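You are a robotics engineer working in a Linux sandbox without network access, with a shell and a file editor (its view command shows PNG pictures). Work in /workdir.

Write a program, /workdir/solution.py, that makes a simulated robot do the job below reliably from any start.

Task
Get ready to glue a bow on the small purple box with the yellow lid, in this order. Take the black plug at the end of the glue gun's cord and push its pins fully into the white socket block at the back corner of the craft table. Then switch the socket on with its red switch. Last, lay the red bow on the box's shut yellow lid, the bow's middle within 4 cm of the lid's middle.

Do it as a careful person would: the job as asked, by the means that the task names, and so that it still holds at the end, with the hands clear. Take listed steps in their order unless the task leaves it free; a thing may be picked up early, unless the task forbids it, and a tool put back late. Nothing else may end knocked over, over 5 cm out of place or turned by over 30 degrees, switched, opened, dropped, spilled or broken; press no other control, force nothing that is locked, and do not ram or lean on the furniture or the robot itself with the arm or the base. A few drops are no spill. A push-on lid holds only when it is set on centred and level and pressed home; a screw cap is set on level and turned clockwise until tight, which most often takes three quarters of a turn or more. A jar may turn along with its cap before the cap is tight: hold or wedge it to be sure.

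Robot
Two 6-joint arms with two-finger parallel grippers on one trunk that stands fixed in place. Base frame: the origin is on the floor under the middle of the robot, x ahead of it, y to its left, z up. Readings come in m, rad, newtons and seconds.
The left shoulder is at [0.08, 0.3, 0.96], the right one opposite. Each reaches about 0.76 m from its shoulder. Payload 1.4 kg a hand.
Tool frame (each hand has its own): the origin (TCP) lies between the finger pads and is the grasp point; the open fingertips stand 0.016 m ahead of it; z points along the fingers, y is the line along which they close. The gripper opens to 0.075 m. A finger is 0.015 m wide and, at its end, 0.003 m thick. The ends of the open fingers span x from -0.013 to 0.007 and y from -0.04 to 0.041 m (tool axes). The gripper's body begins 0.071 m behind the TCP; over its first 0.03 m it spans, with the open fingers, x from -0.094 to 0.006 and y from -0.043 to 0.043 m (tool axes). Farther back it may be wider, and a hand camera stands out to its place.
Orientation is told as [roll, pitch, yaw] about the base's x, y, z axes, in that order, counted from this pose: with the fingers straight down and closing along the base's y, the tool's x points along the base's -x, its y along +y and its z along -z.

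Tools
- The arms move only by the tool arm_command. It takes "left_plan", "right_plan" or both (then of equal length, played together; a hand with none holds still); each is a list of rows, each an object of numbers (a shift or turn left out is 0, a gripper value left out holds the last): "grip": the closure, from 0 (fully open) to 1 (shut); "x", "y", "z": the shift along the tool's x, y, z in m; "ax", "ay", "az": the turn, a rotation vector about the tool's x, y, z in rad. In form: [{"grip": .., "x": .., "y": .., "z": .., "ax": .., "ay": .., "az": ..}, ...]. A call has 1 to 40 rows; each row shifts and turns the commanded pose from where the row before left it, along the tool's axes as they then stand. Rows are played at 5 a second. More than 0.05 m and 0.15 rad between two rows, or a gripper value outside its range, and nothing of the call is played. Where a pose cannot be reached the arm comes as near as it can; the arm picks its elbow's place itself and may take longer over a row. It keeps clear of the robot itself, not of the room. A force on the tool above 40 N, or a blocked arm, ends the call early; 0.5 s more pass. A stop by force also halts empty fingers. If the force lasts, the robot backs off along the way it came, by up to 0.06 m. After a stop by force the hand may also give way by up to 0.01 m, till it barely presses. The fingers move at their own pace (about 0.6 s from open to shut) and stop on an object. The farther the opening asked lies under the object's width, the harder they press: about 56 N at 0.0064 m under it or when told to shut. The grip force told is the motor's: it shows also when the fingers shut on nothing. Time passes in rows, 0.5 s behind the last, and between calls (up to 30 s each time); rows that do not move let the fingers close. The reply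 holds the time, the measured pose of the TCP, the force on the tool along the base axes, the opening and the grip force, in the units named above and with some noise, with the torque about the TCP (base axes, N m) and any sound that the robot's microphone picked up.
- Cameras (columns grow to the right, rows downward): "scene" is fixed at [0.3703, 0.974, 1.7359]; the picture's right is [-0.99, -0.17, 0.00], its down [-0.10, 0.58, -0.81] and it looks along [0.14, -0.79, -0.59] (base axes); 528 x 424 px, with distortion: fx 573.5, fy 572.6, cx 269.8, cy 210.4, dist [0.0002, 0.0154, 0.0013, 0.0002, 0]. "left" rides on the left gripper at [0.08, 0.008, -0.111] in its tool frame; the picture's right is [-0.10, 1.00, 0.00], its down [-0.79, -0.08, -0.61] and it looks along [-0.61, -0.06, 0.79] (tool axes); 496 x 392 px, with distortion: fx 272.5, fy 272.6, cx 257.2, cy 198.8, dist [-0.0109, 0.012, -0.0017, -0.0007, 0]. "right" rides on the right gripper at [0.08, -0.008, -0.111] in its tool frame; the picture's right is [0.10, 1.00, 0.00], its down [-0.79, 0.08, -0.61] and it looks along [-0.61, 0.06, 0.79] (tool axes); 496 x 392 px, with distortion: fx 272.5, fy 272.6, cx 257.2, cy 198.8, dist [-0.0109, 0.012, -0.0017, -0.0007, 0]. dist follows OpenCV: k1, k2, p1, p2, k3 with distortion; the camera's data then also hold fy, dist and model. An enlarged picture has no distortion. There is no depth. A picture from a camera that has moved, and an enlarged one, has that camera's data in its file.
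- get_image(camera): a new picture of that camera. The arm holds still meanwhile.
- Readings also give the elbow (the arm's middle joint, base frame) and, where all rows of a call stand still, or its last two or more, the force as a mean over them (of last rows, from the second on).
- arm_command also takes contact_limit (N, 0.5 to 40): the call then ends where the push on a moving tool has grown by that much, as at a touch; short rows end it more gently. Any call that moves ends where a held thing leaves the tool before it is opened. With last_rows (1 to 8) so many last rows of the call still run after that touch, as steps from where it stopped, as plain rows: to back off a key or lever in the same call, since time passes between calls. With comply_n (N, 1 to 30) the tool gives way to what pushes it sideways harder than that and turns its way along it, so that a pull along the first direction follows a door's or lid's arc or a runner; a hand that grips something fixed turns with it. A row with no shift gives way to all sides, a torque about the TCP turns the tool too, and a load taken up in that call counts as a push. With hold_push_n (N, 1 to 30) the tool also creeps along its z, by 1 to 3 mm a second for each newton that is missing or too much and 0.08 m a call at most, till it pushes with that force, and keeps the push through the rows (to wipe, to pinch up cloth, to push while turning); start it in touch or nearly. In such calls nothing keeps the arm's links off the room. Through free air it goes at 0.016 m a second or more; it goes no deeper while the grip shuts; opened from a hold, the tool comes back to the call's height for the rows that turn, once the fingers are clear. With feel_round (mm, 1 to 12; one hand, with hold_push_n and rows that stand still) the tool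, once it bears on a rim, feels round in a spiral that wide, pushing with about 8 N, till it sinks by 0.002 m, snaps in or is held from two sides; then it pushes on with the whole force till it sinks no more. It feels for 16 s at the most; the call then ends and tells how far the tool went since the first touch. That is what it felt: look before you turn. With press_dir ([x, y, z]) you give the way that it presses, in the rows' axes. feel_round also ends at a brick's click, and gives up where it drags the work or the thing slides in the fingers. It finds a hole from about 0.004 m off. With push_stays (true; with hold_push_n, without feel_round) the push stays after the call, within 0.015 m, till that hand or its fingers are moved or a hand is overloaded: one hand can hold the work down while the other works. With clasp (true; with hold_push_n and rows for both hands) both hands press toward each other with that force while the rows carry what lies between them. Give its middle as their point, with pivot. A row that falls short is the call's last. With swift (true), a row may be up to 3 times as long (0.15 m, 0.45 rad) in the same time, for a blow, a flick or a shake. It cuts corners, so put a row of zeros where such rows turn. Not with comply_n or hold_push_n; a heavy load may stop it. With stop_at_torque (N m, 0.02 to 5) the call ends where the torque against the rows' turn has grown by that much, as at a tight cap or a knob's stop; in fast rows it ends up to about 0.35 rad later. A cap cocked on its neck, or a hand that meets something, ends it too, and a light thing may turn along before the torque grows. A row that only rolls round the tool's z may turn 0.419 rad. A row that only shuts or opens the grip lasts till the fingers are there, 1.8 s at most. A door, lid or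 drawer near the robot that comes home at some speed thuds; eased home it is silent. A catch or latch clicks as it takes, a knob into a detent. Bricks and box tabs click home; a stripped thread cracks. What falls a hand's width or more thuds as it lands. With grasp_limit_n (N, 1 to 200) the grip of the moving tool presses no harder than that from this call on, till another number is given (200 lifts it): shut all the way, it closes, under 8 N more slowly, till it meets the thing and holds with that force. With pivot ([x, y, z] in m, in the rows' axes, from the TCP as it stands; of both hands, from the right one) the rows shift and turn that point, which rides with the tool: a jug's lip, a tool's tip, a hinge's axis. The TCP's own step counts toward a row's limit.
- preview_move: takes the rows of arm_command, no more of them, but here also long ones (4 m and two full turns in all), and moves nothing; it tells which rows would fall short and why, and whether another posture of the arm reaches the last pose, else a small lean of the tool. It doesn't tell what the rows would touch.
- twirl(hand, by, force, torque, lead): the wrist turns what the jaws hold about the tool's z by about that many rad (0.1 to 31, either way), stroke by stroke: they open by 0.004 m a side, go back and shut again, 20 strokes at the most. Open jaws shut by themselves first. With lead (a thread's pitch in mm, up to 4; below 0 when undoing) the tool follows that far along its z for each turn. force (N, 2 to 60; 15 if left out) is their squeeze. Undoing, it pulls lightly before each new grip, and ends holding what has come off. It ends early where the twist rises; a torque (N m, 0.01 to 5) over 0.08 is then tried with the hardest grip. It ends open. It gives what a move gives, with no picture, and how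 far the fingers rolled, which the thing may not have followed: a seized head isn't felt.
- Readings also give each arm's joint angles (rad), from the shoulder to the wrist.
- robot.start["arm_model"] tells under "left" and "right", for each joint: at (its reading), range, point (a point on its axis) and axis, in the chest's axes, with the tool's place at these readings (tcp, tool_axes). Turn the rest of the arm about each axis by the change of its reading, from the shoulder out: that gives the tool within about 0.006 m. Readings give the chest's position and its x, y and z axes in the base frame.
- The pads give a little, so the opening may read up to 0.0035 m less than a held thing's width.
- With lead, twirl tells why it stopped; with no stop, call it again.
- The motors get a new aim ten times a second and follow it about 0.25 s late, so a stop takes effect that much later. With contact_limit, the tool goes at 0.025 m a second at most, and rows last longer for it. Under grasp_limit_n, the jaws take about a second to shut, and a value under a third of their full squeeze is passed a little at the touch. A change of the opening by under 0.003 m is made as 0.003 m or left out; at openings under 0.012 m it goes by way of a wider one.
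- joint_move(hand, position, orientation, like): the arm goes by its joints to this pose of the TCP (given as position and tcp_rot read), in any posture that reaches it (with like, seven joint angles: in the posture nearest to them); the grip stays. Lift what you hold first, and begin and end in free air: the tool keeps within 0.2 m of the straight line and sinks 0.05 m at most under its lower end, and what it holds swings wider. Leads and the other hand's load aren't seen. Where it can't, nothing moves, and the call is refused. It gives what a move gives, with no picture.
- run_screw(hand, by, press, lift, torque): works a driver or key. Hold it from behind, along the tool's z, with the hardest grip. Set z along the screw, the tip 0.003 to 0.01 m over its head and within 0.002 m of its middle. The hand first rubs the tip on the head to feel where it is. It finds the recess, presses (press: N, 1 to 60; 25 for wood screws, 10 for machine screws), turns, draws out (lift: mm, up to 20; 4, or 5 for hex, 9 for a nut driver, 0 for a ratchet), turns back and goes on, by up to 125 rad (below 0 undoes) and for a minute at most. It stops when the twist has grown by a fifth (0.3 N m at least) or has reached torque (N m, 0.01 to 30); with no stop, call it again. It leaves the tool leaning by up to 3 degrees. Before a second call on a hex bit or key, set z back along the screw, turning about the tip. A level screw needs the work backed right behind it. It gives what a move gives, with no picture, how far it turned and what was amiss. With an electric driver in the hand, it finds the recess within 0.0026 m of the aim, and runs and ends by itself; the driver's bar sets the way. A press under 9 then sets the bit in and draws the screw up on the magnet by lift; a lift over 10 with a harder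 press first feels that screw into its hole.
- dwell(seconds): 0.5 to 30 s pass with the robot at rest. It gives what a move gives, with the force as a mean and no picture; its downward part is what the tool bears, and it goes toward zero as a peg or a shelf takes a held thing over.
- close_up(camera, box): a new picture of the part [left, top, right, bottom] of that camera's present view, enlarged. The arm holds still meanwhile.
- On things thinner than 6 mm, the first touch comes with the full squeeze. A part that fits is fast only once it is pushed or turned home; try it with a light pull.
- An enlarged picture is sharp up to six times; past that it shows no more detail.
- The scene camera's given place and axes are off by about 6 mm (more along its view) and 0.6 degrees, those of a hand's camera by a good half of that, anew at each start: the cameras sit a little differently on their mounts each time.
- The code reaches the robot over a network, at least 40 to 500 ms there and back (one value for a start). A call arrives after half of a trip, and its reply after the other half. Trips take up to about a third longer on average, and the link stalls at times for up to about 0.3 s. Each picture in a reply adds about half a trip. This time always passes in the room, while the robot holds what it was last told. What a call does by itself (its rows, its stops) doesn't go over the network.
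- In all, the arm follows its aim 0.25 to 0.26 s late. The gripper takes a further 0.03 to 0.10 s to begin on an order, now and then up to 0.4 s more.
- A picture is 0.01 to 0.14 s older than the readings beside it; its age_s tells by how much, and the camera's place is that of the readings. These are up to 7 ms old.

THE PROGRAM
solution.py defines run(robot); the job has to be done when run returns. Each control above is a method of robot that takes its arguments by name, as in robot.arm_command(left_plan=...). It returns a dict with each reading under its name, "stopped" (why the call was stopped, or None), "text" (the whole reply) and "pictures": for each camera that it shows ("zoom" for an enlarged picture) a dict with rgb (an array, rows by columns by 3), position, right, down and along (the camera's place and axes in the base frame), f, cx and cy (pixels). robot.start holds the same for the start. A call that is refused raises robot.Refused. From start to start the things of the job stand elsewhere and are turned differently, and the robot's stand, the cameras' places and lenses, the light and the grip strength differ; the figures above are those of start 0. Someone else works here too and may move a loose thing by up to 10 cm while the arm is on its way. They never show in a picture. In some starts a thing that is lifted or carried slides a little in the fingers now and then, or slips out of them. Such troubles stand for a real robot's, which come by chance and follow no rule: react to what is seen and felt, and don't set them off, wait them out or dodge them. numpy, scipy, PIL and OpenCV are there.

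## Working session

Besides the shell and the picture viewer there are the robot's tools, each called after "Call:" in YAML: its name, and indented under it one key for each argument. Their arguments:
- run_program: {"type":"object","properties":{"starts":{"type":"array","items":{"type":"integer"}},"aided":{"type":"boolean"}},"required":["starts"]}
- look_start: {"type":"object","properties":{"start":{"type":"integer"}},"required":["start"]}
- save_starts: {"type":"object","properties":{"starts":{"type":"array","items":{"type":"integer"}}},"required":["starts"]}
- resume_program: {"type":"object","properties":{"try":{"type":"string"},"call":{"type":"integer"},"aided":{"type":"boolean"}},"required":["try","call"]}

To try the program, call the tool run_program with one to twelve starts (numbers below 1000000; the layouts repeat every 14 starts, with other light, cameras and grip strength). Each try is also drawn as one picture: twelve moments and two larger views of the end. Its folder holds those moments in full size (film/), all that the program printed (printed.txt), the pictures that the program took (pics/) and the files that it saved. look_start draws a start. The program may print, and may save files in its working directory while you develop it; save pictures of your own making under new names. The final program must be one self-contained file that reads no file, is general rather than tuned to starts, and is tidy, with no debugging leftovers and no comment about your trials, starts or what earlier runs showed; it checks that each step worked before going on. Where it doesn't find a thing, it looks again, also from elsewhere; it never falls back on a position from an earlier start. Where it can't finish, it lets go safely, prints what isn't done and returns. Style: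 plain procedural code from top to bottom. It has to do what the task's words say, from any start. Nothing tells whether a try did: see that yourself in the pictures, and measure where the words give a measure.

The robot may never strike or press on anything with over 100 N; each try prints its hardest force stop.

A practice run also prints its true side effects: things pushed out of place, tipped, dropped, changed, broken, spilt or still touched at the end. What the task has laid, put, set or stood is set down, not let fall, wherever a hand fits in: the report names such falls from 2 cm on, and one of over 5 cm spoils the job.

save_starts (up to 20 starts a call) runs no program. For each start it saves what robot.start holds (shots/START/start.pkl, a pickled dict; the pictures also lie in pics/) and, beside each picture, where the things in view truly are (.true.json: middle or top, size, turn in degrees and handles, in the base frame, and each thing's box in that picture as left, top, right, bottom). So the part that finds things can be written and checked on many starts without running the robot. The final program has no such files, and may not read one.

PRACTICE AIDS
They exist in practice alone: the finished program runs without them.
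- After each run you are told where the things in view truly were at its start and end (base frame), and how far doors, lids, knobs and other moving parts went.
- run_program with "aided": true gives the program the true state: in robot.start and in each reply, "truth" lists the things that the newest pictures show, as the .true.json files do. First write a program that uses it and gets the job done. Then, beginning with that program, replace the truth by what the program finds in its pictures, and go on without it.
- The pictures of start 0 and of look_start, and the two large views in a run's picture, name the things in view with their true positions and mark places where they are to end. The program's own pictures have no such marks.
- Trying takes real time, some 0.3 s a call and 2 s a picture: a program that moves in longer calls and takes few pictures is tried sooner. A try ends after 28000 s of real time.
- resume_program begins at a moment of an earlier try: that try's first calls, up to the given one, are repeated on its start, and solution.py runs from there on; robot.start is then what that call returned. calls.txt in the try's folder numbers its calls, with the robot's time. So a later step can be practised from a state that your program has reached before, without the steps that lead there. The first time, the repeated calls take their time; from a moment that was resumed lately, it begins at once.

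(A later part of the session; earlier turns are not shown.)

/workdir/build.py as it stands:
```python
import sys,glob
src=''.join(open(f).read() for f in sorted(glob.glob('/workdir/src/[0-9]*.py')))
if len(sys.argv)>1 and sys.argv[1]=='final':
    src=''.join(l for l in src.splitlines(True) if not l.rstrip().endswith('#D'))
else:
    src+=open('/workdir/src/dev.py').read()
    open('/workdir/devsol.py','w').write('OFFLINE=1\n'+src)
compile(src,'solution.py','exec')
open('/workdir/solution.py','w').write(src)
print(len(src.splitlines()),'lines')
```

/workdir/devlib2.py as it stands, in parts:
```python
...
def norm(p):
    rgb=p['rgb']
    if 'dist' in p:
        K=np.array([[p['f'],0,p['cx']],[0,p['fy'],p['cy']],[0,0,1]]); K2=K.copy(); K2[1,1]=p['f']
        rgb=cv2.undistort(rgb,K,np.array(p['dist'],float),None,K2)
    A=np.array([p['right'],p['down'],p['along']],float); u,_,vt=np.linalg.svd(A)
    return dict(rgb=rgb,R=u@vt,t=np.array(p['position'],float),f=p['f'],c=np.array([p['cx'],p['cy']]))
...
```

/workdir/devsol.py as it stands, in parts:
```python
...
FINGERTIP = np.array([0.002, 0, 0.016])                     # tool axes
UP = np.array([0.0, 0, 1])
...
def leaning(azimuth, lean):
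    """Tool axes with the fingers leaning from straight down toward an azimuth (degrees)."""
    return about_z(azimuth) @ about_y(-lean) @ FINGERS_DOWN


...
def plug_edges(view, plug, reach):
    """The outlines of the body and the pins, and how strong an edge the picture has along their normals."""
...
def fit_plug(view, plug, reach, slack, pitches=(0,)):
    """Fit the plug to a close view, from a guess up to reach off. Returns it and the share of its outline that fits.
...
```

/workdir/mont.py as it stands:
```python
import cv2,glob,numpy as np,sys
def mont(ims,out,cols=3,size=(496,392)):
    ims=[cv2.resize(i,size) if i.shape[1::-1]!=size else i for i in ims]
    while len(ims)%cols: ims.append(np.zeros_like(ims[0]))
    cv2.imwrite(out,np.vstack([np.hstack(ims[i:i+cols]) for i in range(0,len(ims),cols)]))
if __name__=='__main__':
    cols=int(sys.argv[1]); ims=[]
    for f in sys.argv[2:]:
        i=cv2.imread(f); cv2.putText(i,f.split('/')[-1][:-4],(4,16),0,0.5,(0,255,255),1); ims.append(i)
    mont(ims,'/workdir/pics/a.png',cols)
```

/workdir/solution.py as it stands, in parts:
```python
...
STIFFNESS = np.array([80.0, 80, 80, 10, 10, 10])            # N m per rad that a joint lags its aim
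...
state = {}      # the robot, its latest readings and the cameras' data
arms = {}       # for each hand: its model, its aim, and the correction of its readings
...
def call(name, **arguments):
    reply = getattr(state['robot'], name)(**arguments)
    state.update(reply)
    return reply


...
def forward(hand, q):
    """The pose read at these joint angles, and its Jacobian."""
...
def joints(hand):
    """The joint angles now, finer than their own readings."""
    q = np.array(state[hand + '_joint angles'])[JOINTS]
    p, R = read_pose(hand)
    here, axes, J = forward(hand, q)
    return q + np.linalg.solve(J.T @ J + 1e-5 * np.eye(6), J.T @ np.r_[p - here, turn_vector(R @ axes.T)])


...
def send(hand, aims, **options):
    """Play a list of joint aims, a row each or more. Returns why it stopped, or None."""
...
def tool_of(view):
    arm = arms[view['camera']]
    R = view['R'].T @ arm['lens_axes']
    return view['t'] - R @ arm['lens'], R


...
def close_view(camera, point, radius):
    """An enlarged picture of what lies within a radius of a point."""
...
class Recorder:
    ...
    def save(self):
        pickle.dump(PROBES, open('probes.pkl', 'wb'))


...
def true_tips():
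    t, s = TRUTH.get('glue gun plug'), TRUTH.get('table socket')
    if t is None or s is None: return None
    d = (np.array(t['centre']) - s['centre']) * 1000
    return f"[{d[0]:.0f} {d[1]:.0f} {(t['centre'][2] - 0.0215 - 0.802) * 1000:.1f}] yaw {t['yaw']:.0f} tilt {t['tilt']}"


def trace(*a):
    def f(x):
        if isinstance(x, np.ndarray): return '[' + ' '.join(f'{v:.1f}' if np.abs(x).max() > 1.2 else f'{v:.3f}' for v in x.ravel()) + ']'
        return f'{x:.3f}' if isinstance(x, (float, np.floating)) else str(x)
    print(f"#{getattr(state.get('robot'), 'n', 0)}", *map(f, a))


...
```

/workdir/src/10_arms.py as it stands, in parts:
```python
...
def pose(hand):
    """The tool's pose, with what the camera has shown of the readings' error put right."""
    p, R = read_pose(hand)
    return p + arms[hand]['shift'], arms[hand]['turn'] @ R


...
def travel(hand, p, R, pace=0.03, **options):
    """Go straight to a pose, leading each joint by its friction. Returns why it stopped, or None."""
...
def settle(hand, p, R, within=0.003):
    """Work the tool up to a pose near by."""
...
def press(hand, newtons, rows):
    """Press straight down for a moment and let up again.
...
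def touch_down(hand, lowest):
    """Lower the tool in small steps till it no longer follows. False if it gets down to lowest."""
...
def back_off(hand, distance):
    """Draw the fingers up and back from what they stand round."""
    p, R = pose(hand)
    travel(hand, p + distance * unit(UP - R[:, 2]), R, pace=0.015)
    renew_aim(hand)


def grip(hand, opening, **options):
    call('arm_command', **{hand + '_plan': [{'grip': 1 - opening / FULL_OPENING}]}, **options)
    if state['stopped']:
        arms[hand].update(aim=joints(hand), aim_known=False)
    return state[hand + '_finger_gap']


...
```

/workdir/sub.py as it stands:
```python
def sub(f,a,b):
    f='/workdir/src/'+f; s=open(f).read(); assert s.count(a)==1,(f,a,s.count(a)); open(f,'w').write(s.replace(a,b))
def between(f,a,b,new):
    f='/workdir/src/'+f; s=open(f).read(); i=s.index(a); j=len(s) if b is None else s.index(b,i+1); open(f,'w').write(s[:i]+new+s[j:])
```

```bash
cd /workdir && cat > pr.sh <<'E'
#!/bin/bash
# pr.sh RUN [regex]
grep -E "${2:-.}" runs/$1/printed.txt | grep -v -E "^#[0-9]+ (  red|see_lid|fit_lid|lid |see_bow)" | cut -c1-${3:-170}
E
chmod +x pr.sh; ./pr.sh 012_start9 | grep -v -E " (ring|held) " | head -60; echo; ./pr.sh 012_start2 | grep -v -E " (ring|held) " | head -70
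```

```text
#13 socket [0.634 0.351 0.802] 2.270 [0.8 2.5 0.6] [0.000 0.000 -0.004] [0.63, 0.35, 0.791] -90.0 0 [0.78, 0.802]
#15 see_plug 0.888 0.920 [0.424 0.106 0.817] 143.637 1.314 [0.425, 0.114, 0.841] 54.0 0 [0.82, 0.863]
#19 see_plug 0.905 0.330 [0.451 0.096 0.833] 143.702 7.892 [0.425, 0.114, 0.841] 54.0 0 [0.82, 0.863]
#21 see_plug 0.917 0.950 [0.426 0.107 0.850] 145.622 1.948 [0.425, 0.114, 0.841] 54.0 0 [0.82, 0.863]
#21 choice -34.378 36
#26 grasp 0.070 0.910 [23.0 2.6 -59.9] [-0.366 -0.427 0.174] [0.426 0.108 0.851] [0.425, 0.114, 0.841] 54.0 0 [0.82, 0.863]
#28 grasp 0.035 0.930 [11.5 0.6 -29.2] [-0.426 -0.859 -0.014] [0.425 0.108 0.852] [0.425, 0.114, 0.841] 54.0 0 [0.82, 0.863]
#30 grasp 0.000 0.940 [2.2 0.6 4.3] [-0.276 -0.811 -0.215] [0.425 0.107 0.853] [0.425, 0.114, 0.841] 54.0 0 [0.82, 0.863]
#32 grasp 0.000 0.940 [2.8 0.6 5.1] [-0.292 -1.103 -0.137] [0.425 0.107 0.853] [0.425, 0.114, 0.841] 54.0 0 [0.82, 0.863]
#34 grasp 0.000 0.920 [0.7 0.0 2.7] [-0.227 -0.778 -0.261] [0.425 0.107 0.853] [0.425, 0.114, 0.841] 54.0 0 [0.82, 0.863]
#36 grasp 0.000 0.930 [-0.0 0.3 1.2] [-0.190 -0.837 -0.242] [0.425 0.108 0.853] [0.425, 0.114, 0.841] 54.0 0 [0.82, 0.863]
#37 gap 0.035 50.300
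#41 tips [-0.4 -3.1 52.5] [0.382 -0.686 0.023] true [-3 -3 53.5] yaw 90 tilt 0 lag [-1.6 14.9 -21.2 0.6 -1.2 -4.8]
#43 tips [-6.5 -0.9 11.7] [-0.1 1.8 -0.2] true [-8 -1 12.5] yaw 90 tilt 2 lag [-4.2 8.7 4.1 -13.9 -4.8 -2.0]
#45 tips [-6.4 -1.1 -0.5] [-0.086 1.093 -0.129] true [-9 -1 1.5] yaw 90 tilt 1 lag [-3.7 -8.4 -3.6 -8.9 -1.4 1.1]
#47 tips [-5.1 -0.3 0.4] [0.007 0.934 0.088] true [-7 0 1.5] yaw 90 tilt 1 lag [-3.8 -2.5 -5.4 -4.0 -2.0 0.7]
#49 tips [-4.4 -0.1 -0.7] [-0.190 0.590 0.060] true [-7 0 1.5] yaw 90 tilt 1 lag [-4.0 0.6 -7.3 -2.1 -2.0 0.5]
#51 tips [-3.1 0.6 -1.2] [-0.072 0.183 0.181] true [-6 1 0.5] yaw 90 tilt 0 lag [-2.8 3.0 -5.4 -2.5 -1.3 -0.3]
#53 tips [-2.5 0.7 -1.7] [0.021 0.178 0.063] true [-6 1 0.5] yaw 90 tilt 0 lag [-2.3 6.7 -7.0 1.4 -2.2 0.6]
#55 tips [-2.8 0.8 -1.7] [-0.026 0.392 0.024] true [-6 1 0.5] yaw 90 tilt 0 lag [-1.8 9.8 -4.0 -4.8 -1.4 1.8]
#57 tips [-1.7 0.9 -1.7] [0.039 0.052 0.218] true [-5 1 0.5] yaw 90 tilt 0 lag [-1.2 13.4 -1.6 -5.8 -0.9 2.0]
#59 tips [0.4 1.0 -1.8] [-0.012 -0.655 0.088] true [-3 1 -0.5] yaw 90 tilt 0 lag [-3.0 16.1 -1.0 -3.2 0.6 3.4]
#61 tips [2.4 1.1 -2.7] [0.312 -0.757 0.049] true [-1 1 -1.5] yaw 90 tilt 1 lag [-2.5 15.4 3.8 1.7 0.6 2.6]
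#63 tips [3.7 0.1 -4.2] [-0.2 -1.3 -0.1] true [0 0 -2.5] yaw 90 tilt 1 lag [-0.4 18.5 -0.2 7.3 4.3 3.3]
#64 pressed 12 False [0.6268, 0.352, 0.8342] [0 0 -12.5] yaw 90 tilt 1
#65 tips [3.9 -0.6 -14.4] [-0.316 -1.161 -0.165] true [0 0 -12.5] yaw 90 tilt 1 lag [0.0 -16.2 -7.0 19.0 3.1 1.8]
#66 pressed 22 False [0.6271, 0.352, 0.8321] [0 0 -14.5] yaw 90 tilt 1
#67 tips [3.9 -0.4 -16.1] [0.055 -0.848 -0.221] true [0 0 -14.5] yaw 90 tilt 1 lag [0.0 -5.8 2.7 1.0 0.5 0.9]
#68 pressed 28 False [0.627, 0.3516, 0.8312] [0 0 -15.5] yaw 90 tilt 1
#69 tips [3.9 -0.5 -17.0] [-0.230 -0.456 -0.290] true [0 0 -15.5] yaw 90 tilt 0 lag [-0.6 -3.0 3.2 -3.3 0.7 1.3]
   text: ['heard: snap']
#70 stop left stopped in row 11 (left hand): the force on the tool passed its limit at 40 N (the readings are from after the stop); the commanded pose is now the measured
#70 pressed 32 True [0.6268, 0.3521, 0.8257] [0 0 -18.5] yaw 90 tilt 0
#71 tips [4.8 -0.5 -21.0] [0.052 -0.897 -0.216] true [0 0 -18.5] yaw 90 tilt 0 lag [0.000 0.000 0.000 0.000 0.000 0.000]
#76 in socket 0.920 [-0.0 -0.1 11.5] [0.63, 0.35, 0.805] 90.0 0 [0.783, 0.826]
#79 rocker -21.730 20.835 [-13.8 7.9] height 6.105 [0.63, 0.282, 0.803] -11.0
#85 at rocker [10.4 0.8 7.4] [6.4, -1.1, 1.5]
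   text: ['heard: click']
#87 pressed rocker [9.0 1.3 5.7] [-4.8, 0.6, -0.1]
#90 rocker -16.999 17.843 [-13.8 7.9] height -1.130 [0.63, 0.282, 0.803] 11.0
#101 bow grasp -3.121 0 15
#106 bow error [-7.1 -1.8 -72.6]
#108 bow error [-2.4 0.3 -30.2]
#121 touched [0.474 -0.179 0.814] [0.473 -0.180 0.827]
#122 bow error [1.8 -0.7 0.0]
#123 gap 0.018 14.700
#136 touched True [0.461 -0.421 0.955]
#141 laid [-7.7 -0.9 7.0]

#13 socket [0.640 0.350 0.802] -1.437 [-0.1 2.8 -2.2] [0.000 0.000 -0.005] [0.63, 0.35, 0.791] -90.0 0 [0.78, 0.802]
#15 see_plug 0.789 0.130 [0.294 0.331 0.796] -132.387 1.766 [0.391, 0.03, 0.841] -28.0 3 [0.819, 0.864]
#16 see_plug 0.877 0.910 [0.383 0.024 0.815] 61.861 5.979 [0.391, 0.03, 0.841] -28.0 3 [0.819, 0.864]
#20 see_plug 0.859 0.350 [0.419 -0.012 0.832] 63.516 10.268 [0.391, 0.03, 0.841] -28.0 3 [0.819, 0.864]
#22 see_plug 0.825 0.050 [0.445 -0.247 0.854] 42.878 1.284 [0.391, 0.03, 0.841] -28.0 3 [0.819, 0.864]
#23 see_plug 0.900 0.900 [0.394 0.015 0.852] 59.641 6.447 [0.391, 0.03, 0.841] -28.0 3 [0.819, 0.864]
#23 choice -120.359 36
#28 grasp 0.070 0.900 [22.6 -5.6 -63.1] [0.331 -1.084 0.256] [0.386 0.015 0.851] [0.391, 0.03, 0.841] -28.0 3 [0.819, 0.864]
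#30 grasp 0.035 0.940 [10.2 2.0 -32.5] [0.125 -0.153 -0.340] [0.386 0.014 0.852] [0.391, 0.03, 0.841] -28.0 3 [0.819, 0.864]
#32 grasp 0.000 0.900 [-0.7 1.3 4.6] [-0.546 -0.275 -0.360] [0.386 0.015 0.851] [0.391, 0.03, 0.841] -28.0 3 [0.819, 0.864]
#34 grasp 0.000 0.900 [-0.7 3.2 4.6] [-0.835 -0.552 -0.239] [0.387 0.015 0.851] [0.391, 0.03, 0.841] -28.0 3 [0.819, 0.864]
#36 grasp 0.000 0.910 [-0.4 2.5 3.4] [-0.929 -0.533 -0.155] [0.387 0.015 0.851] [0.391, 0.03, 0.841] -28.0 3 [0.819, 0.864]
#38 grasp 0.000 0.920 [-0.7 -0.8 -1.2] [-0.643 -0.202 -0.313] [0.387 0.015 0.851] [0.391, 0.03, 0.841] -28.0 3 [0.819, 0.864]
#39 gap 0.035 55.500
#43 tips [-2.2 -1.0 48.4] [-0.4 2.0 -1.8] true [-2 -1 49.5] yaw 89 tilt 2 lag [0.3 14.3 -15.3 -0.8 -1.5 1.1]
#45 tips [-6.2 1.6 6.0] [0.0 1.8 -0.3] true [-8 1 7.5] yaw 90 tilt 2 lag [2.6 -14.3 2.5 -12.5 3.9 9.9]
#47 tips [-5.7 2.1 4.7] [0.088 1.048 0.082] true [-7 2 5.5] yaw 91 tilt 1 lag [4.0 -21.0 0.0 -10.2 1.7 8.7]
#49 tips [-4.0 0.5 6.4] [0.353 0.651 0.437] true [-6 0 7.5] yaw 91 tilt 1 lag [3.5 -12.8 -10.1 -5.5 -0.1 8.8]
#51 tips [-0.5 -0.3 10.7] [0.375 0.160 0.493] true [-2 0 11.5] yaw 91 tilt 0 lag [3.2 -7.6 -5.2 -5.1 0.8 8.9]
#53 tips [-1.1 -0.4 8.4] [0.384 0.172 0.552] true [-3 -1 9.5] yaw 91 tilt 0 lag [3.4 -6.1 -6.3 -4.7 0.9 9.0]
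#55 tips [-0.5 -0.5 7.3] [0.338 -0.007 0.788] true [-3 -1 8.5] yaw 91 tilt 0 lag [3.2 -1.5 -8.2 -3.0 0.9 8.7]
#57 tips [-1.1 -0.5 6.0] [0.367 0.087 0.787] true [-3 -1 7.5] yaw 91 tilt 1 lag [1.6 0.7 -7.9 -3.8 -0.0 7.5]
#59 tips [0.1 -0.4 6.3] [0.407 -0.236 0.854] true [-2 -1 7.5] yaw 91 tilt 1 lag [1.3 4.0 -4.9 -4.6 0.0 7.2]
#61 tips [-0.1 -0.5 2.5] [0.377 -0.596 0.985] true [-3 -1 3.5] yaw 91 tilt 1 lag [0.0 6.0 -12.0 3.6 -0.7 6.2]
#63 tips [-0.855 -0.241 -0.226] [0.317 -0.666 1.038] true [-4 -1 1.5] yaw 91 tilt 1 lag [-0.5 7.5 -13.4 4.4 -3.0 5.8]
#65 tips [-0.927 -0.230 -0.234] [0.429 -0.483 0.909] true [-4 -1 1.5] yaw 91 tilt 1 lag [-0.6 11.3 -11.1 -0.7 -3.0 5.8]
#67 tips [-0.345 -0.146 -0.237] [0.347 -0.549 0.996] true [-3 -1 1.5] yaw 91 tilt 1 lag [-0.5 14.7 -9.8 -1.5 -2.8 5.7]
#69 tips [-0.0 -0.2 -1.7] [0.331 -0.721 0.868] true [-3 0 -0.5] yaw 91 tilt 1 lag [0.9 17.2 -12.5 1.7 -3.1 5.1]
#71 tips [1.1 -0.1 -2.3] [0.389 -1.023 1.141] true [-2 0 -0.5] yaw 91 tilt 1 lag [0.4 18.2 -8.0 -1.9 -3.4 4.7]
#73 tips [3.2 0.1 -3.9] [0.3 -1.6 1.2] true [-1 0 -2.5] yaw 91 tilt 1 lag [0.3 18.8 -6.7 1.1 -3.2 4.5]
#75 tips [2.9 0.1 -5.7] [0.5 -1.2 1.4] true [0 0 -4.5] yaw 91 tilt 1 lag [-0.3 19.0 -5.9 1.1 -2.4 5.5]
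#76 pressed 12 False [0.632, 0.3495, 0.8467] [0 0 -6.5] yaw 91 tilt 2
#77 tips [3.2 0.1 -8.3] [0.6 -1.4 0.9] true [0 0 -6.5] yaw 91 tilt 2 lag [-1.8 -0.2 -7.9 10.2 1.1 9.2]
#78 pressed 22 False [0.6319, 0.3505, 0.8416] [0 0 -12.5] yaw 90 tilt 2
#79 tips [2.8 0.6 -14.1] [1.5 -1.0 0.9] true [0 0 -12.5] yaw 90 tilt 2 lag [0.9 -5.1 -14.1 22.5 -0.0 11.1]
#80 pressed 28 False [0.6318, 0.35, 0.8401] [0 0 -13.5] yaw 90 tilt 2
#81 tips [3.7 0.6 -15.3] [1.6 -1.4 0.5] true [0 0 -13.5] yaw 90 tilt 2 lag [-1.4 1.0 -10.4 13.6 -1.4 2.4]
#82 stop left stopped in row 11 (left hand): the arm was blocked; the commanded pose is now the measured one
#82 pressed 32 False [0.6314, 0.3523, 0.8379] [0 0 -13.5] yaw 90 tilt 2
#83 tips [4.3 0.7 -15.6] [1.6 -1.9 0.9] true [0 0 -13.5] yaw 90 tilt 2 lag [0.000 0.000 0.000 0.000 0.000 0.000]
#84 stop left stopped in row 11 (left hand): the arm was blocked; the commanded pose is now the measured one
#84 pressed 35 False [0.6313, 0.3521, 0.8364] [0 0 -14.5] yaw 90 tilt 2
#85 tips [2.5 0.6 -16.1] [1.3 -0.4 0.7] true [0 0 -14.5] yaw 90 tilt 1 lag [0.000 0.000 0.000 0.000 0.000 0.000]
#90 in socket 0.940 [-0.0 -0.4 15.4] [0.63, 0.35, 0.809] 90.0 1 [0.787, 0.831]
#93 rocker -17.635 25.082 [-16.1 5.6] height 5.938 [0.63, 0.282, 0.803] -11.0
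#98 at rocker [10.5 -0.3 8.0] [-4.3, -0.3, 2.2]
#100 pressed rocker [10.5 0.8 8.7] [5.7, -0.2, 0.1]
#103 rocker -16.009 26.820 [-16.0 5.8] height 6.127 [0.63, 0.282, 0.803] -10.9
#114 bow grasp -6.582 0 15
#119 bow error [-5.9 5.5 -63.9]
#121 bow error [-0.9 2.2 -31.1]
#135 touched [0.501 -0.220 0.815] [0.501 -0.220 0.827]
#136 bow error [1.0 -1.3 0.0]
#137 gap 0.018 15.500
#153 touched True [0.449 -0.415 0.950]
#158 laid [-0.2 4.6 7.0]
```

```bash
cd /workdir && sed -n 84,125p runs/012_start2/calls.txt | cut -c1-150; ls runs/012_start2/pics/*.png | tr '\n' ' ' | sed 's#runs/012_start2/pics/##g'; echo;  ls runs/012_start9/pics/*.png | tr '\n' ' ' | sed 's#runs/012_start9/pics/##g'
```

```text
84 110.6 s arm_command
85 110.8 s close_up
86 112.7 s arm_command
87 114.7 s arm_command
88 115.7 s joint_move
89 117.1 s arm_command
90 117.3 s close_up
91 119.2 s arm_command
92 121.2 s arm_command
93 121.4 s close_up
94 123.3 s arm_command
95 124.4 s arm_command
96 125.5 s arm_command
97 126.6 s arm_command
98 128.2 s arm_command
99 128.4 s close_up
100 131.2 s arm_command
101 131.4 s close_up
102 133.3 s arm_command
103 133.5 s close_up
104 135.1 s arm_command
105 136.7 s arm_command
106 139.8 s arm_command
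107 140.0 s get_image
108 144.0 s arm_command
109 144.2 s get_image
110 146.5 s get_image
111 146.9 s close_up
112 149.2 s arm_command
113 150.5 s arm_command
114 150.7 s close_up
115 153.2 s arm_command
116 154.6 s arm_command
117 156.5 s arm_command
118 158.2 s arm_command
119 158.5 s close_up
120 160.1 s arm_command
121 160.3 s close_up
122 161.8 s arm_command
123 162.9 s arm_command
124 164.1 s arm_command
125 165.2 s arm_command
000_left.png 000_right.png 000_scene.png 011_scene.png 012_zoom.png 016_zoom.png 017_scene.png 018_zoom.png 019_zoom.png 024_zoom.png 025_left.png 026_zoom.png 027_zoom.png 034_zoom.png 036_zoom.png 039_zoom.png 041_zoom.png 043_zoom.png 046_zoom.png 052_zoom.png 054_zoom.png 057_zoom.png 059_zoom.png 061_zoom.png 064_zoom.png 066_zoom.png 068_zoom.png 071_zoom.png 073_zoom.png 075_zoom.png 078_zoom.png 080_zoom.png 082_zoom.png 085_zoom.png 087_zoom.png 089_zoom.png 092_zoom.png 094_zoom.png 097_zoom.png 099_zoom.png 102_zoom.png 108_zoom.png 111_zoom.png 118_zoom.png 121_zoom.png 123_zoom.png 128_scene.png 130_right.png 131_scene.png 132_zoom.png 135_zoom.png 141_zoom.png 143_zoom.png 160_zoom.png 162_zoom.png 166_right.png 168_right.png 183_scene.png 185_right.png 
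000_left.png 000_right.png 000_scene.png 011_scene.png 012_zoom.png 016_zoom.png 017_scene.png 018_zoom.png 023_zoom.png 024_left.png 025_zoom.png 031_zoom.png 034_zoom.png 036_zoom.png 038_zoom.png 041_zoom.png 043_zoom.png 049_zoom.png 052_zoom.png 054_zoom.png 057_zoom.png 059_zoom.png 061_zoom.png 064_zoom.png 066_zoom.png 068_zoom.png 071_zoom.png 073_zoom.png 075_zoom.png 078_zoom.png 080_zoom.png 083_zoom.png 086_zoom.png 092_zoom.png 096_zoom.png 104_zoom.png 107_zoom.png 109_zoom.png 114_scene.png 116_right.png 117_scene.png 118_zoom.png 121_zoom.png 127_zoom.png 129_zoom.png 145_zoom.png 148_zoom.png 151_right.png 154_right.png 165_scene.png 167_right.png 
```

```bash
cd /workdir && python3 mont.py 4 runs/012_start2/pics/{019_zoom,024_zoom,027_zoom,046_zoom,052_zoom,089_zoom,108_zoom,111_zoom,118_zoom,121_zoom,123_zoom}.png runs/012_start9/pics/{092_zoom,096_zoom,104_zoom,107_zoom,109_zoom}.png
```

```text
(no output)
```

View /workdir/pics/a.png

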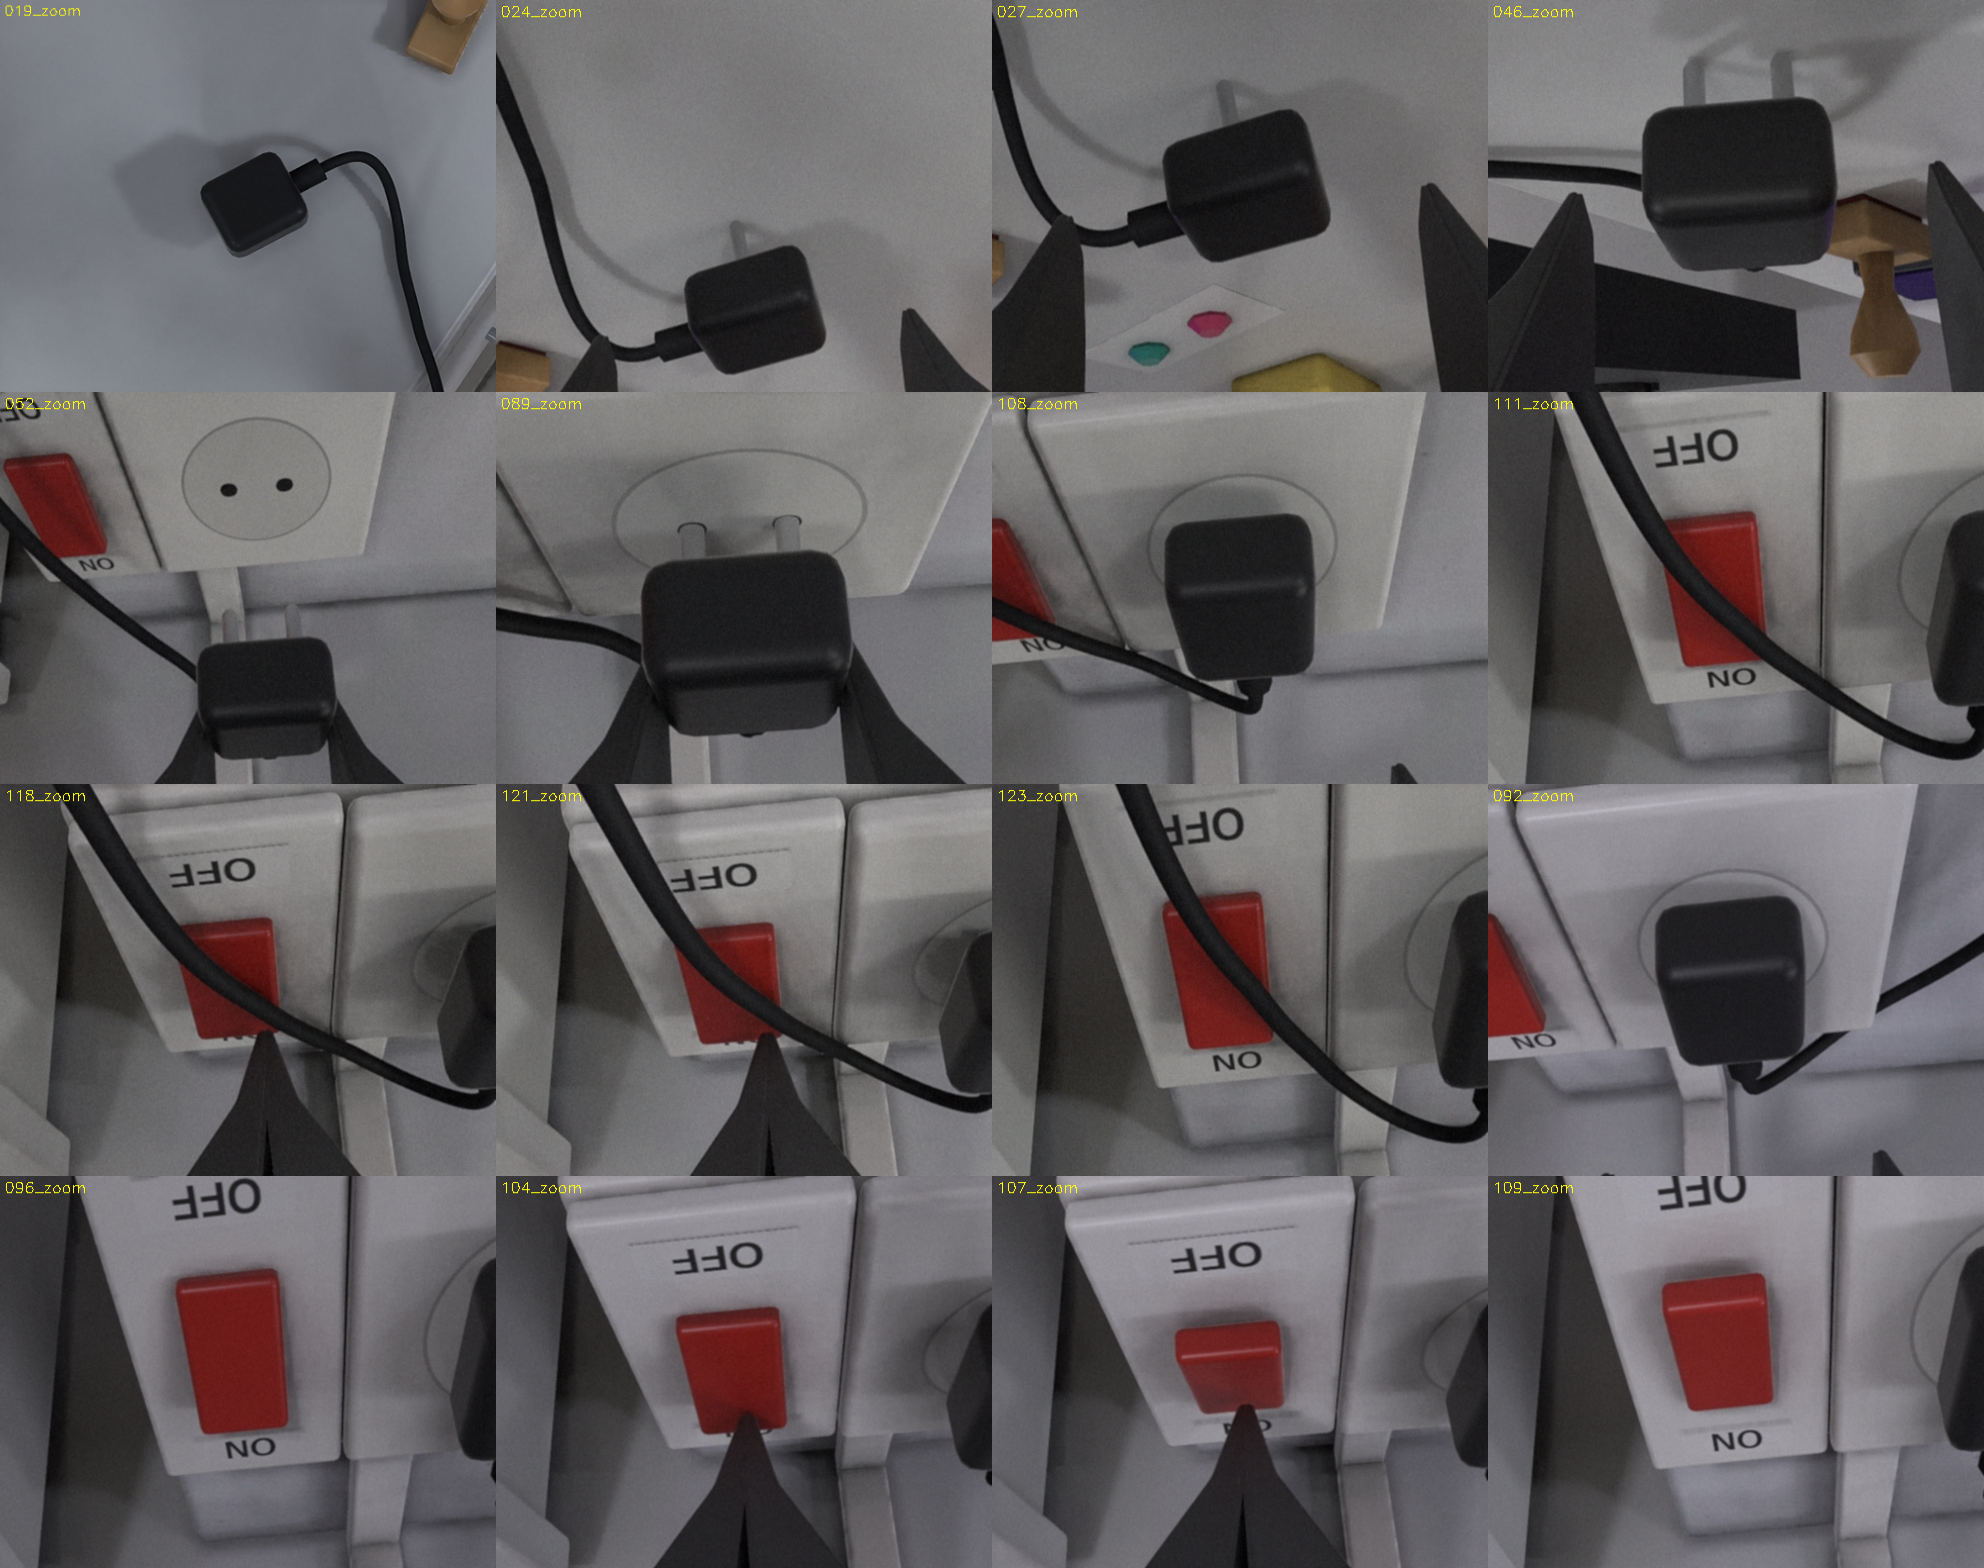

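```bash
cd /workdir && cat > resume.py <<'E'
"""resume.py RUN N  < body  : solution.py whose run() restores the state at probe call N and runs body"""
import sys,pickle,base64,zlib,subprocess,re,numpy as np
run,n=sys.argv[1],int(sys.argv[2])
subprocess.run(['python3','build.py'])
P=pickle.load(open(f'runs/{run}/probes.pkl','rb'))
ps=[p for p in P if p['n']<=n]
socket=[p['a'][0] for p in ps if p['fn']=='fit_socket']
pl=[p for p in ps if p['fn']=='fit_plug']
import glob,json
cams={}
for c in ('left','right','scene'):
    import cv2
    j=json.load(open(f'runs/{run}/pics/000_{c}.json')); im=cv2.imread(f'runs/{run}/pics/000_{c}.png')
    d=pickle.load(open(f"shots/{int(run.split('start')[1])%14}/start.pkl",'rb'))['pictures'][c]
    d=dict(d,rgb=im*0); d.update({k:j[k] for k in d if k in j}); cams[c]=d
print('arms from call',ps[-1]['n'])
blob=base64.b64encode(zlib.compress(pickle.dumps(dict(arms=ps[-1]['arms'],socket=socket[-1] if socket else None,cams=cams,plug=(pl[-1]['out'][0],{k:v for k,v in pl[-1]['view'].items() if k!='rgb'}) if pl else None)))).decode()
body=''.join('        '+l for l in sys.stdin)
s=open('solution.py').read()+f'''
def run(robot):
    import base64, zlib
    robot = Recorder(robot); robot.n = {n}
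    B = pickle.loads(zlib.decompress(base64.b64decode("{blob}")))
    state.update(robot.start, robot=robot, cameras=B['cams']); arms.update(B['arms']); socket = B['socket']
    call('dwell', seconds=0.5)
    if B['plug']:
        (c, A), v = B['plug']; p, R = tool_of(v); held = (R.T @ (c - p), R.T @ A)
    try:
{body}
    except GiveUp as reason:
        print('not done:', reason)
    finally:
        robot.save()
'''
compile(s,'s','exec'); open('solution.py','w').write(s)
E
python3 resume.py 012_start2 75 <<'E'
def rep(tag):
    t = state['text']; close_view('left', socket['at'], 0.05)
    trace(tag, 'snap' in t, true_tips(), state['left_force'], state['left_ft_torque'], 'lag', (arms['left']['aim'] - joints('left')) * 1000)
    return 'snap' in t
print([k for k in state])
def press2(newtons, rows, hold):
    q = joints('left'); J = forward('left', q)[2]
    load = -J[2] * newtons / STIFFNESS
    ramp = [q + s * load for s in np.arange(1, rows + 1) / rows]
    for k in range(hold):
        a = k * np.pi / 2
        ramp.append(q + load + J[:3].T @ [4 * np.cos(a), 4 * np.sin(a), 0] / STIFFNESS)
    send('left', ramp + [q + s * load for s in (0.6, 0.3, 0, 0)])
for F in (12, 22, 26, 30, 34):
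    press2(F, 3 + F // 8, 8)
    if rep(f'dither {F}'): break
E
```

```text
1196 lines
arms from call 75
```

Call:
resume_program:
  try: "012_start2"
  call: 75
  aided: true

```text
start 2: the program ran to its end; ended at 114 s after 11 calls; force stops 0; side effects: glue gun plug is still touched; picture: runs/013_start2/film.png
truly, at the start (base frame, m): glue gun plug middle [0.391, 0.03, 0.841], turned -28.0 degrees; table socket middle [0.63, 0.35, 0.791], turned -90.0 degrees; socket switch middle [0.63, 0.282, 0.803], turned to -11.0 degrees (shut -11.0, open 11.0); bow middle [0.501, -0.23, 0.825], turned -4.0 degrees; keepsake box middle [0.444, -0.415, 0.882], turned 17.0 degrees; ink pad middle [0.365, -0.2, 0.827], turned -93.0 degrees; rubber stamp middle [0.37, -0.1, 0.851], turned -82.0 degrees; stick-on gem middle [0.495, -0.13, 0.825], turned -90.0 degrees; backing card middle [0.495, -0.107, 0.82], turned -90.0 degrees; stick-on gem middle [0.495, -0.085, 0.825], turned -90.0 degrees; hot glue stick middle [0.49, 0.47, 0.867], slid to 0.0 (shut 0.0, open 0.049); top craft chest drawer middle [0.452, -0.18, 0.697], slid to 0.0 (shut 0.0, open 0.353); keepsake box lid middle [0.445, -0.419, 0.948], turned to -0.0 degrees (shut 0.0, open 110.0); glue gun cord middle [0.216, 0.315, 0.776]; glue gun middle [0.49, 0.554, 0.815], turned 90.0 degrees; sponge middle [0.62, -0.12, 0.836]
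truly, at the end (base frame, m): glue gun plug middle [0.63, 0.35, 0.805], turned 90.0 degrees; table socket middle [0.63, 0.35, 0.791], turned -90.0 degrees; socket switch middle [0.63, 0.282, 0.803], turned to -11.0 degrees (shut -11.0, open 11.0); bow middle [0.501, -0.23, 0.825], turned -4.0 degrees; keepsake box middle [0.444, -0.415, 0.882], turned 17.0 degrees; keepsake box lid middle [0.445, -0.419, 0.948], turned to -0.0 degrees (shut 0.0, open 110.0); hot glue stick middle [0.49, 0.47, 0.867], slid to 0.0 (shut 0.0, open 0.049); glue gun middle [0.49, 0.554, 0.815], turned 90.0 degrees; bead jar middle [0.67, 0.12, 0.866], turned -90.0 degrees; bow middle [0.666, 0.58, 0.765], turned -81.0 degrees; bead jar lid middle [0.67, 0.12, 0.909], turned -90.0 degrees; glue gun cord middle [0.363, 0.355, 0.774]; bow middle [0.621, 0.63, 0.765], turned -88.0 degrees; ink pad middle [0.365, -0.2, 0.827], turned -93.0 degrees; rubber stamp middle [0.37, -0.1, 0.851], turned -82.0 degrees; small spray bottle trigger middle [0.67, 0.031, 1.0], turned to -0.0 degrees (shut 0.0, open 20.0)
truly, parts that move: socket switch turns from -11 (shut) to 11 (open) degrees: -11 at the start, -11 to -10.8 on the way, -11 at the end; hot glue stick slides from 0 (shut) to 49 (open) mm: 0 at the start, 0 to 0 on the way, 0 at the end; top craft chest drawer slides from 0 (shut) to 353 (open) mm: 0 at the start, 0 to 0 on the way, 0 at the end; keepsake box lid turns from 0 (shut) to 110 (open) degrees: -0 at the start, -0 to -0 on the way, -0 at the end; dial turns from 0 (shut) to 355 (open) degrees: 0 at the start, 0 to 0 on the way, 0 at the end; small spray bottle trigger turns from 0 (shut) to 20 (open) degrees: -0 at the start, -0 to -0 on the way, -0 at the end
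['stopped', 'text', 'clock', 'left_position', 'left_tcp_rot', 'left_force', 'left_ft_torque', 'left_finger_gap', 'left_finger_force', 'left_joint angles', 'left_elbow', 'right_position', 'right_tcp_rot', 'right_force', 'right_ft_torque', 'right_finger_gap', 'right_finger_force', 'right_joint angles', 'right_elbow', 'chest position', 'chest axes', '2.77 times; it has an f, cx and cy of its own', 'truth', 'pictures', 'arm_model', 'robot', 'cameras', 'left_mean force', 'right_mean force']
#78 dither 12 False [0 0 -11.5] yaw 91 tilt 2 [1.7, -0.1, -2.2] [0.05, -0.14, -0.11] lag [0.2 -6.4 -16.3 26.9 0.8 12.0]
#80 dither 22 False [0 0 -13.5] yaw 90 tilt 2 [6.3, 1.6, -1.7] [-0.08, 0.06, -0.14] lag [0.5 0.8 -10.0 12.3 2.8 10.8]
#82 dither 26 False [0 0 -14.5] yaw 90 tilt 2 [3.9, 1.3, 1.7] [-0.03, 0.15, -0.08] lag [-2.5 -3.1 -5.0 10.5 -3.2 4.0]
#83 stop left stopped in row 10 (left hand): the arm was blocked; the commanded pose is now the measured one
#84 dither 30 False [0 0 -15.5] yaw 90 tilt 2 [-10.1, -0.6, 3.0] [-0.05, 0.15, -0.06] lag [0.000 0.000 0.000 0.000 0.000 0.000]
   text: ['heard: snap']
#85 stop left stopped in row 9 (left hand): the arm was blocked; the commanded pose is now the measured one
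#86 dither 34 True [0 0 -18.5] yaw 90 tilt 1 [-12.2, -1.4, 6.3] [-0.07, 0.13, -0.01] lag [0.000 0.000 0.000 0.000 0.000 0.000]
```

```bash
cd /workdir && python3 resume.py 012_start2 75 <<'E'
def rep(tag):
    t = state['text']; close_view('left', socket['at'], 0.05)
    trace(tag, 'snap' in t, true_tips(), state['left_force'], (pose('left')[0] + pose('left')[1] @ FINGERTIP - socket['at']) * 1000, 'lag', (arms['left']['aim'] - joints('left')) * 1000)
    return 'snap' in t
press('left', 20, 5); rep('gripped 20')
grip('left', 0.06); rep('released')
back_off('left', 0.05)
grip('left', 0)
R = socket['axes'] @ leaning(0, 36)
p = socket['at'] + 0.045 * UP - R @ FINGERTIP
travel('left', p + 0.015 * UP, R); travel('left', p, R, pace=0.005); settle('left', p, R); rep('above')
touch_down('left', p[2] - 0.03); rep('touched')
for F in (14, 18, 21, 24, 27, 30, 33):
    press('left', F, 3 + F // 5)
    if rep(f'thumb {F}'): break
E
```

```text
1196 lines
arms from call 75
```

Call:
resume_program:
  try: "012_start2"
  call: 75
  aided: true

```text
start 2: the program ran to its end; ended at 145 s after 38 calls; force stops 0; side effects: glue gun plug is still touched; picture: runs/014_start2/film.png
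truly, at the start (base frame, m): glue gun plug middle [0.391, 0.03, 0.841], turned -28.0 degrees; table socket middle [0.63, 0.35, 0.791], turned -90.0 degrees; socket switch middle [0.63, 0.282, 0.803], turned to -11.0 degrees (shut -11.0, open 11.0); bow middle [0.501, -0.23, 0.825], turned -4.0 degrees; keepsake box middle [0.444, -0.415, 0.882], turned 17.0 degrees; ink pad middle [0.365, -0.2, 0.827], turned -93.0 degrees; rubber stamp middle [0.37, -0.1, 0.851], turned -82.0 degrees; stick-on gem middle [0.495, -0.13, 0.825], turned -90.0 degrees; backing card middle [0.495, -0.107, 0.82], turned -90.0 degrees; stick-on gem middle [0.495, -0.085, 0.825], turned -90.0 degrees; hot glue stick middle [0.49, 0.47, 0.867], slid to 0.0 (shut 0.0, open 0.049); top craft chest drawer middle [0.452, -0.18, 0.697], slid to 0.0 (shut 0.0, open 0.353); keepsake box lid middle [0.445, -0.419, 0.948], turned to -0.0 degrees (shut 0.0, open 110.0); glue gun cord middle [0.216, 0.315, 0.776]; glue gun middle [0.49, 0.554, 0.815], turned 90.0 degrees; sponge middle [0.62, -0.12, 0.836]
truly, at the end (base frame, m): glue gun plug middle [0.63, 0.35, 0.805], turned 90.0 degrees; table socket middle [0.63, 0.35, 0.791], turned -90.0 degrees; socket switch middle [0.63, 0.282, 0.803], turned to -11.0 degrees (shut -11.0, open 11.0); bow middle [0.501, -0.23, 0.825], turned -4.0 degrees; keepsake box middle [0.444, -0.415, 0.882], turned 17.0 degrees; keepsake box lid middle [0.445, -0.419, 0.948], turned to -0.0 degrees (shut 0.0, open 110.0); hot glue stick middle [0.49, 0.47, 0.867], slid to 0.0 (shut 0.0, open 0.049); glue gun middle [0.49, 0.554, 0.815], turned 90.0 degrees; bead jar middle [0.67, 0.12, 0.866], turned -90.0 degrees; bow middle [0.666, 0.58, 0.765], turned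 -81.0 degrees; bead jar lid middle [0.67, 0.12, 0.909], turned -90.0 degrees; glue gun cord middle [0.363, 0.355, 0.774]; bow middle [0.621, 0.63, 0.765], turned -88.0 degrees; ink pad middle [0.365, -0.2, 0.827], turned -93.0 degrees; rubber stamp middle [0.37, -0.1, 0.851], turned -82.0 degrees; small spray bottle trigger middle [0.67, 0.031, 1.0], turned to -0.0 degrees (shut 0.0, open 20.0)
truly, parts that move: socket switch turns from -11 (shut) to 11 (open) degrees: -11 at the start, -11 to -10.8 on the way, -11 at the end; hot glue stick slides from 0 (shut) to 49 (open) mm: 0 at the start, 0 to 0 on the way, 0 at the end; top craft chest drawer slides from 0 (shut) to 353 (open) mm: 0 at the start, 0 to 0 on the way, 0 at the end; keepsake box lid turns from 0 (shut) to 110 (open) degrees: -0 at the start, -0 to -0 on the way, -0 at the end; small spray bottle trigger turns from 0 (shut) to 20 (open) degrees: -0 at the start, -0 to -0 on the way, -0 at the end
#78 gripped 20 False [0 0 -12.5] yaw 90 tilt 2 [-2.6, -0.1, -4.7] [5.2 -2.9 15.3] lag [-0.3 -6.9 -18.1 27.3 1.4 14.1]
#80 released False [0 0 -12.5] yaw 90 tilt 1 [1.4, 0.6, -2.1] [2.4 -3.8 13.8] lag [-1.2 -7.3 -15.9 11.4 0.1 7.1]
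#87 above False [0 0 -12.5] yaw 90 tilt 1 [2.0, -0.1, -0.7] [-1.2 0.3 43.0] lag [-4.8 7.9 -15.7 8.2 -6.3 -7.0]
#99 touched False [0 0 -12.5] yaw 90 tilt 1 [-0.3, -0.4, 2.1] [3.3 1.5 30.8] lag [-2.5 20.4 -7.1 11.4 -1.1 -1.4]
#101 thumb 14 False [0 0 -13.5] yaw 90 tilt 2 [5.3, -0.1, 1.5] [3.1 2.3 30.0] lag [1.3 3.6 -12.7 14.1 0.2 2.9]
#103 thumb 18 False [0 1 -13.5] yaw 90 tilt 2 [-3.8, -0.5, 0.4] [2.7 1.9 29.6] lag [-0.5 4.6 -12.0 11.4 0.1 -0.7]
#105 thumb 21 False [0 0 -14.5] yaw 90 tilt 2 [6.1, 1.1, 0.6] [3.2 0.3 30.3] lag [-2.5 2.9 -5.1 7.2 1.4 0.7]
#107 thumb 24 False [0 0 -14.5] yaw 90 tilt 2 [-3.7, -0.4, -0.4] [2.1 2.1 29.5] lag [3.9 4.0 -11.4 9.2 2.7 2.8]
#109 thumb 27 False [0 0 -14.5] yaw 90 tilt 2 [-3.7, -2.4, 0.0] [2.4 1.7 29.2] lag [-0.6 1.0 -4.6 6.5 0.6 0.1]
#110 stop left stopped in row 12 (left hand): the arm was blocked (hand on something outside); the commanded pose is now the measured one
#111 thumb 30 False [0 0 -14.5] yaw 90 tilt 2 [-8.1, -1.8, 2.1] [7.1 2.6 29.2] lag [0.000 0.000 0.000 0.000 0.000 0.000]
   text: ['heard: snap']
#112 stop left stopped in row 11 (left hand): the arm was blocked (hand on something outside); the commanded pose is now the measured one
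#113 thumb 33 True [0 0 -18.5] yaw 90 tilt 0 [-8.9, -1.4, 3.2] [12.7 2.6 23.6] lag [0.000 0.000 0.000 0.000 0.000 0.000]
```

```bash
cd /workdir
python3 build.py; cat > cal.py <<'E'
from offl import *
load(0)
D.trace=lambda *a:None
PS=[]
for r in ('010_start14','012_start9','012_start2'):
    P=[p for p in pickle.load(open(f'runs/{r}/probes.pkl','rb')) if p['fn']=='fit_plug' and p['out'][1]>0.7 and p['view']['camera']=='left']
    PS+=P[:5]+P[6:14:3]
print(len(PS))
res=[]
from scipy.optimize import least_squares
def resid(p,plug,half,rad):
    D.PLUG_HALF,D.PLUG_ROUND=half,rad
    v=p['v']; pts,n,px,steps,st=D.plug_edges(v,plug,0.0006)
    return pts,n,px,steps,st
for p in PS: p['v']=dict(p['view'],rgb=p['view']['rgb'].astype(np.float32))
def score(half,rad,pin=0.0095):
    D.PLUG_HALF,D.PLUG_ROUND=np.array(half)/1000,rad/1000
    tot=[];dist=[];pins=[]
    for p in PS:
        v=p['v']; plug,share=D.fit_plug(v,p['out'][0],0.001,[0.05,0.05,0.05])
        pts,n,px,steps,st=D.plug_edges(v,plug,0.0005)
        off=steps[st.argmax(1)]; good=st.max(1)>0.05; scale=v['f']/np.linalg.norm(plug[0]-v['t'])/1000
        o=off[:100][good[:100]]/scale
        tot.append(np.mean(np.minimum(np.abs(o),0.25))); dist.append(np.linalg.norm(plug[0]-v['t'])/np.linalg.norm(p['out'][0][0]-v['t']))
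        # pin spacing
        u=(n[100:]@(v['R'][:2]@plug[1][:,1]))*np.sign(pts[100:,1]); g=good[100:]&(np.abs(u)>0.9)
        if g.sum()>8: pins.append((np.median((off[100:]*np.sign(u))[g&(u>0)])+np.median((off[100:]*np.sign(u))[g&(u<0)]))/2/scale)
    print(half,rad,'resid %.4f'%np.mean(tot),'dist %.4f'%np.mean(dist),'pin out %.3f'%np.nanmedian(pins),len(pins),flush=True)
for half,rad in [((20,18,12),6),((20,18,12),7),((20,18,12),5),((19.6,17.6,11.6),6),((19.6,17.6,11.8),5.5),((19.6,17.6,12),6),((19,17.6,11.6),6),((20.2,17.6,11.6),6),((19.6,17.6,11.2),6)]: score(half,rad)
E
python3 cal.py 2>&1 | grep -v Warn
```

```text
1196 lines
24
(20, 18, 12) 6 resid 0.0765 dist 1.0000 pin out 0.063 18
(20, 18, 12) 7 resid 0.1020 dist 0.9899 pin out 0.000 18
(20, 18, 12) 5 resid 0.1132 dist 1.0102 pin out 0.136 17
(19.6, 17.6, 11.6) 6 resid 0.0775 dist 0.9787 pin out -0.076 18
(19.6, 17.6, 11.8) 5.5 resid 0.0848 dist 0.9863 pin out -0.051 19
(19.6, 17.6, 12) 6 resid 0.0855 dist 0.9826 pin out -0.099 19
(19, 17.6, 11.6) 6 resid 0.0770 dist 0.9737 pin out -0.076 18
(20.2, 17.6, 11.6) 6 resid 0.0849 dist 0.9837 pin out -0.050 18
(19.6, 17.6, 11.2) 6 resid 0.0863 dist 0.9753 pin out -0.050 18
```

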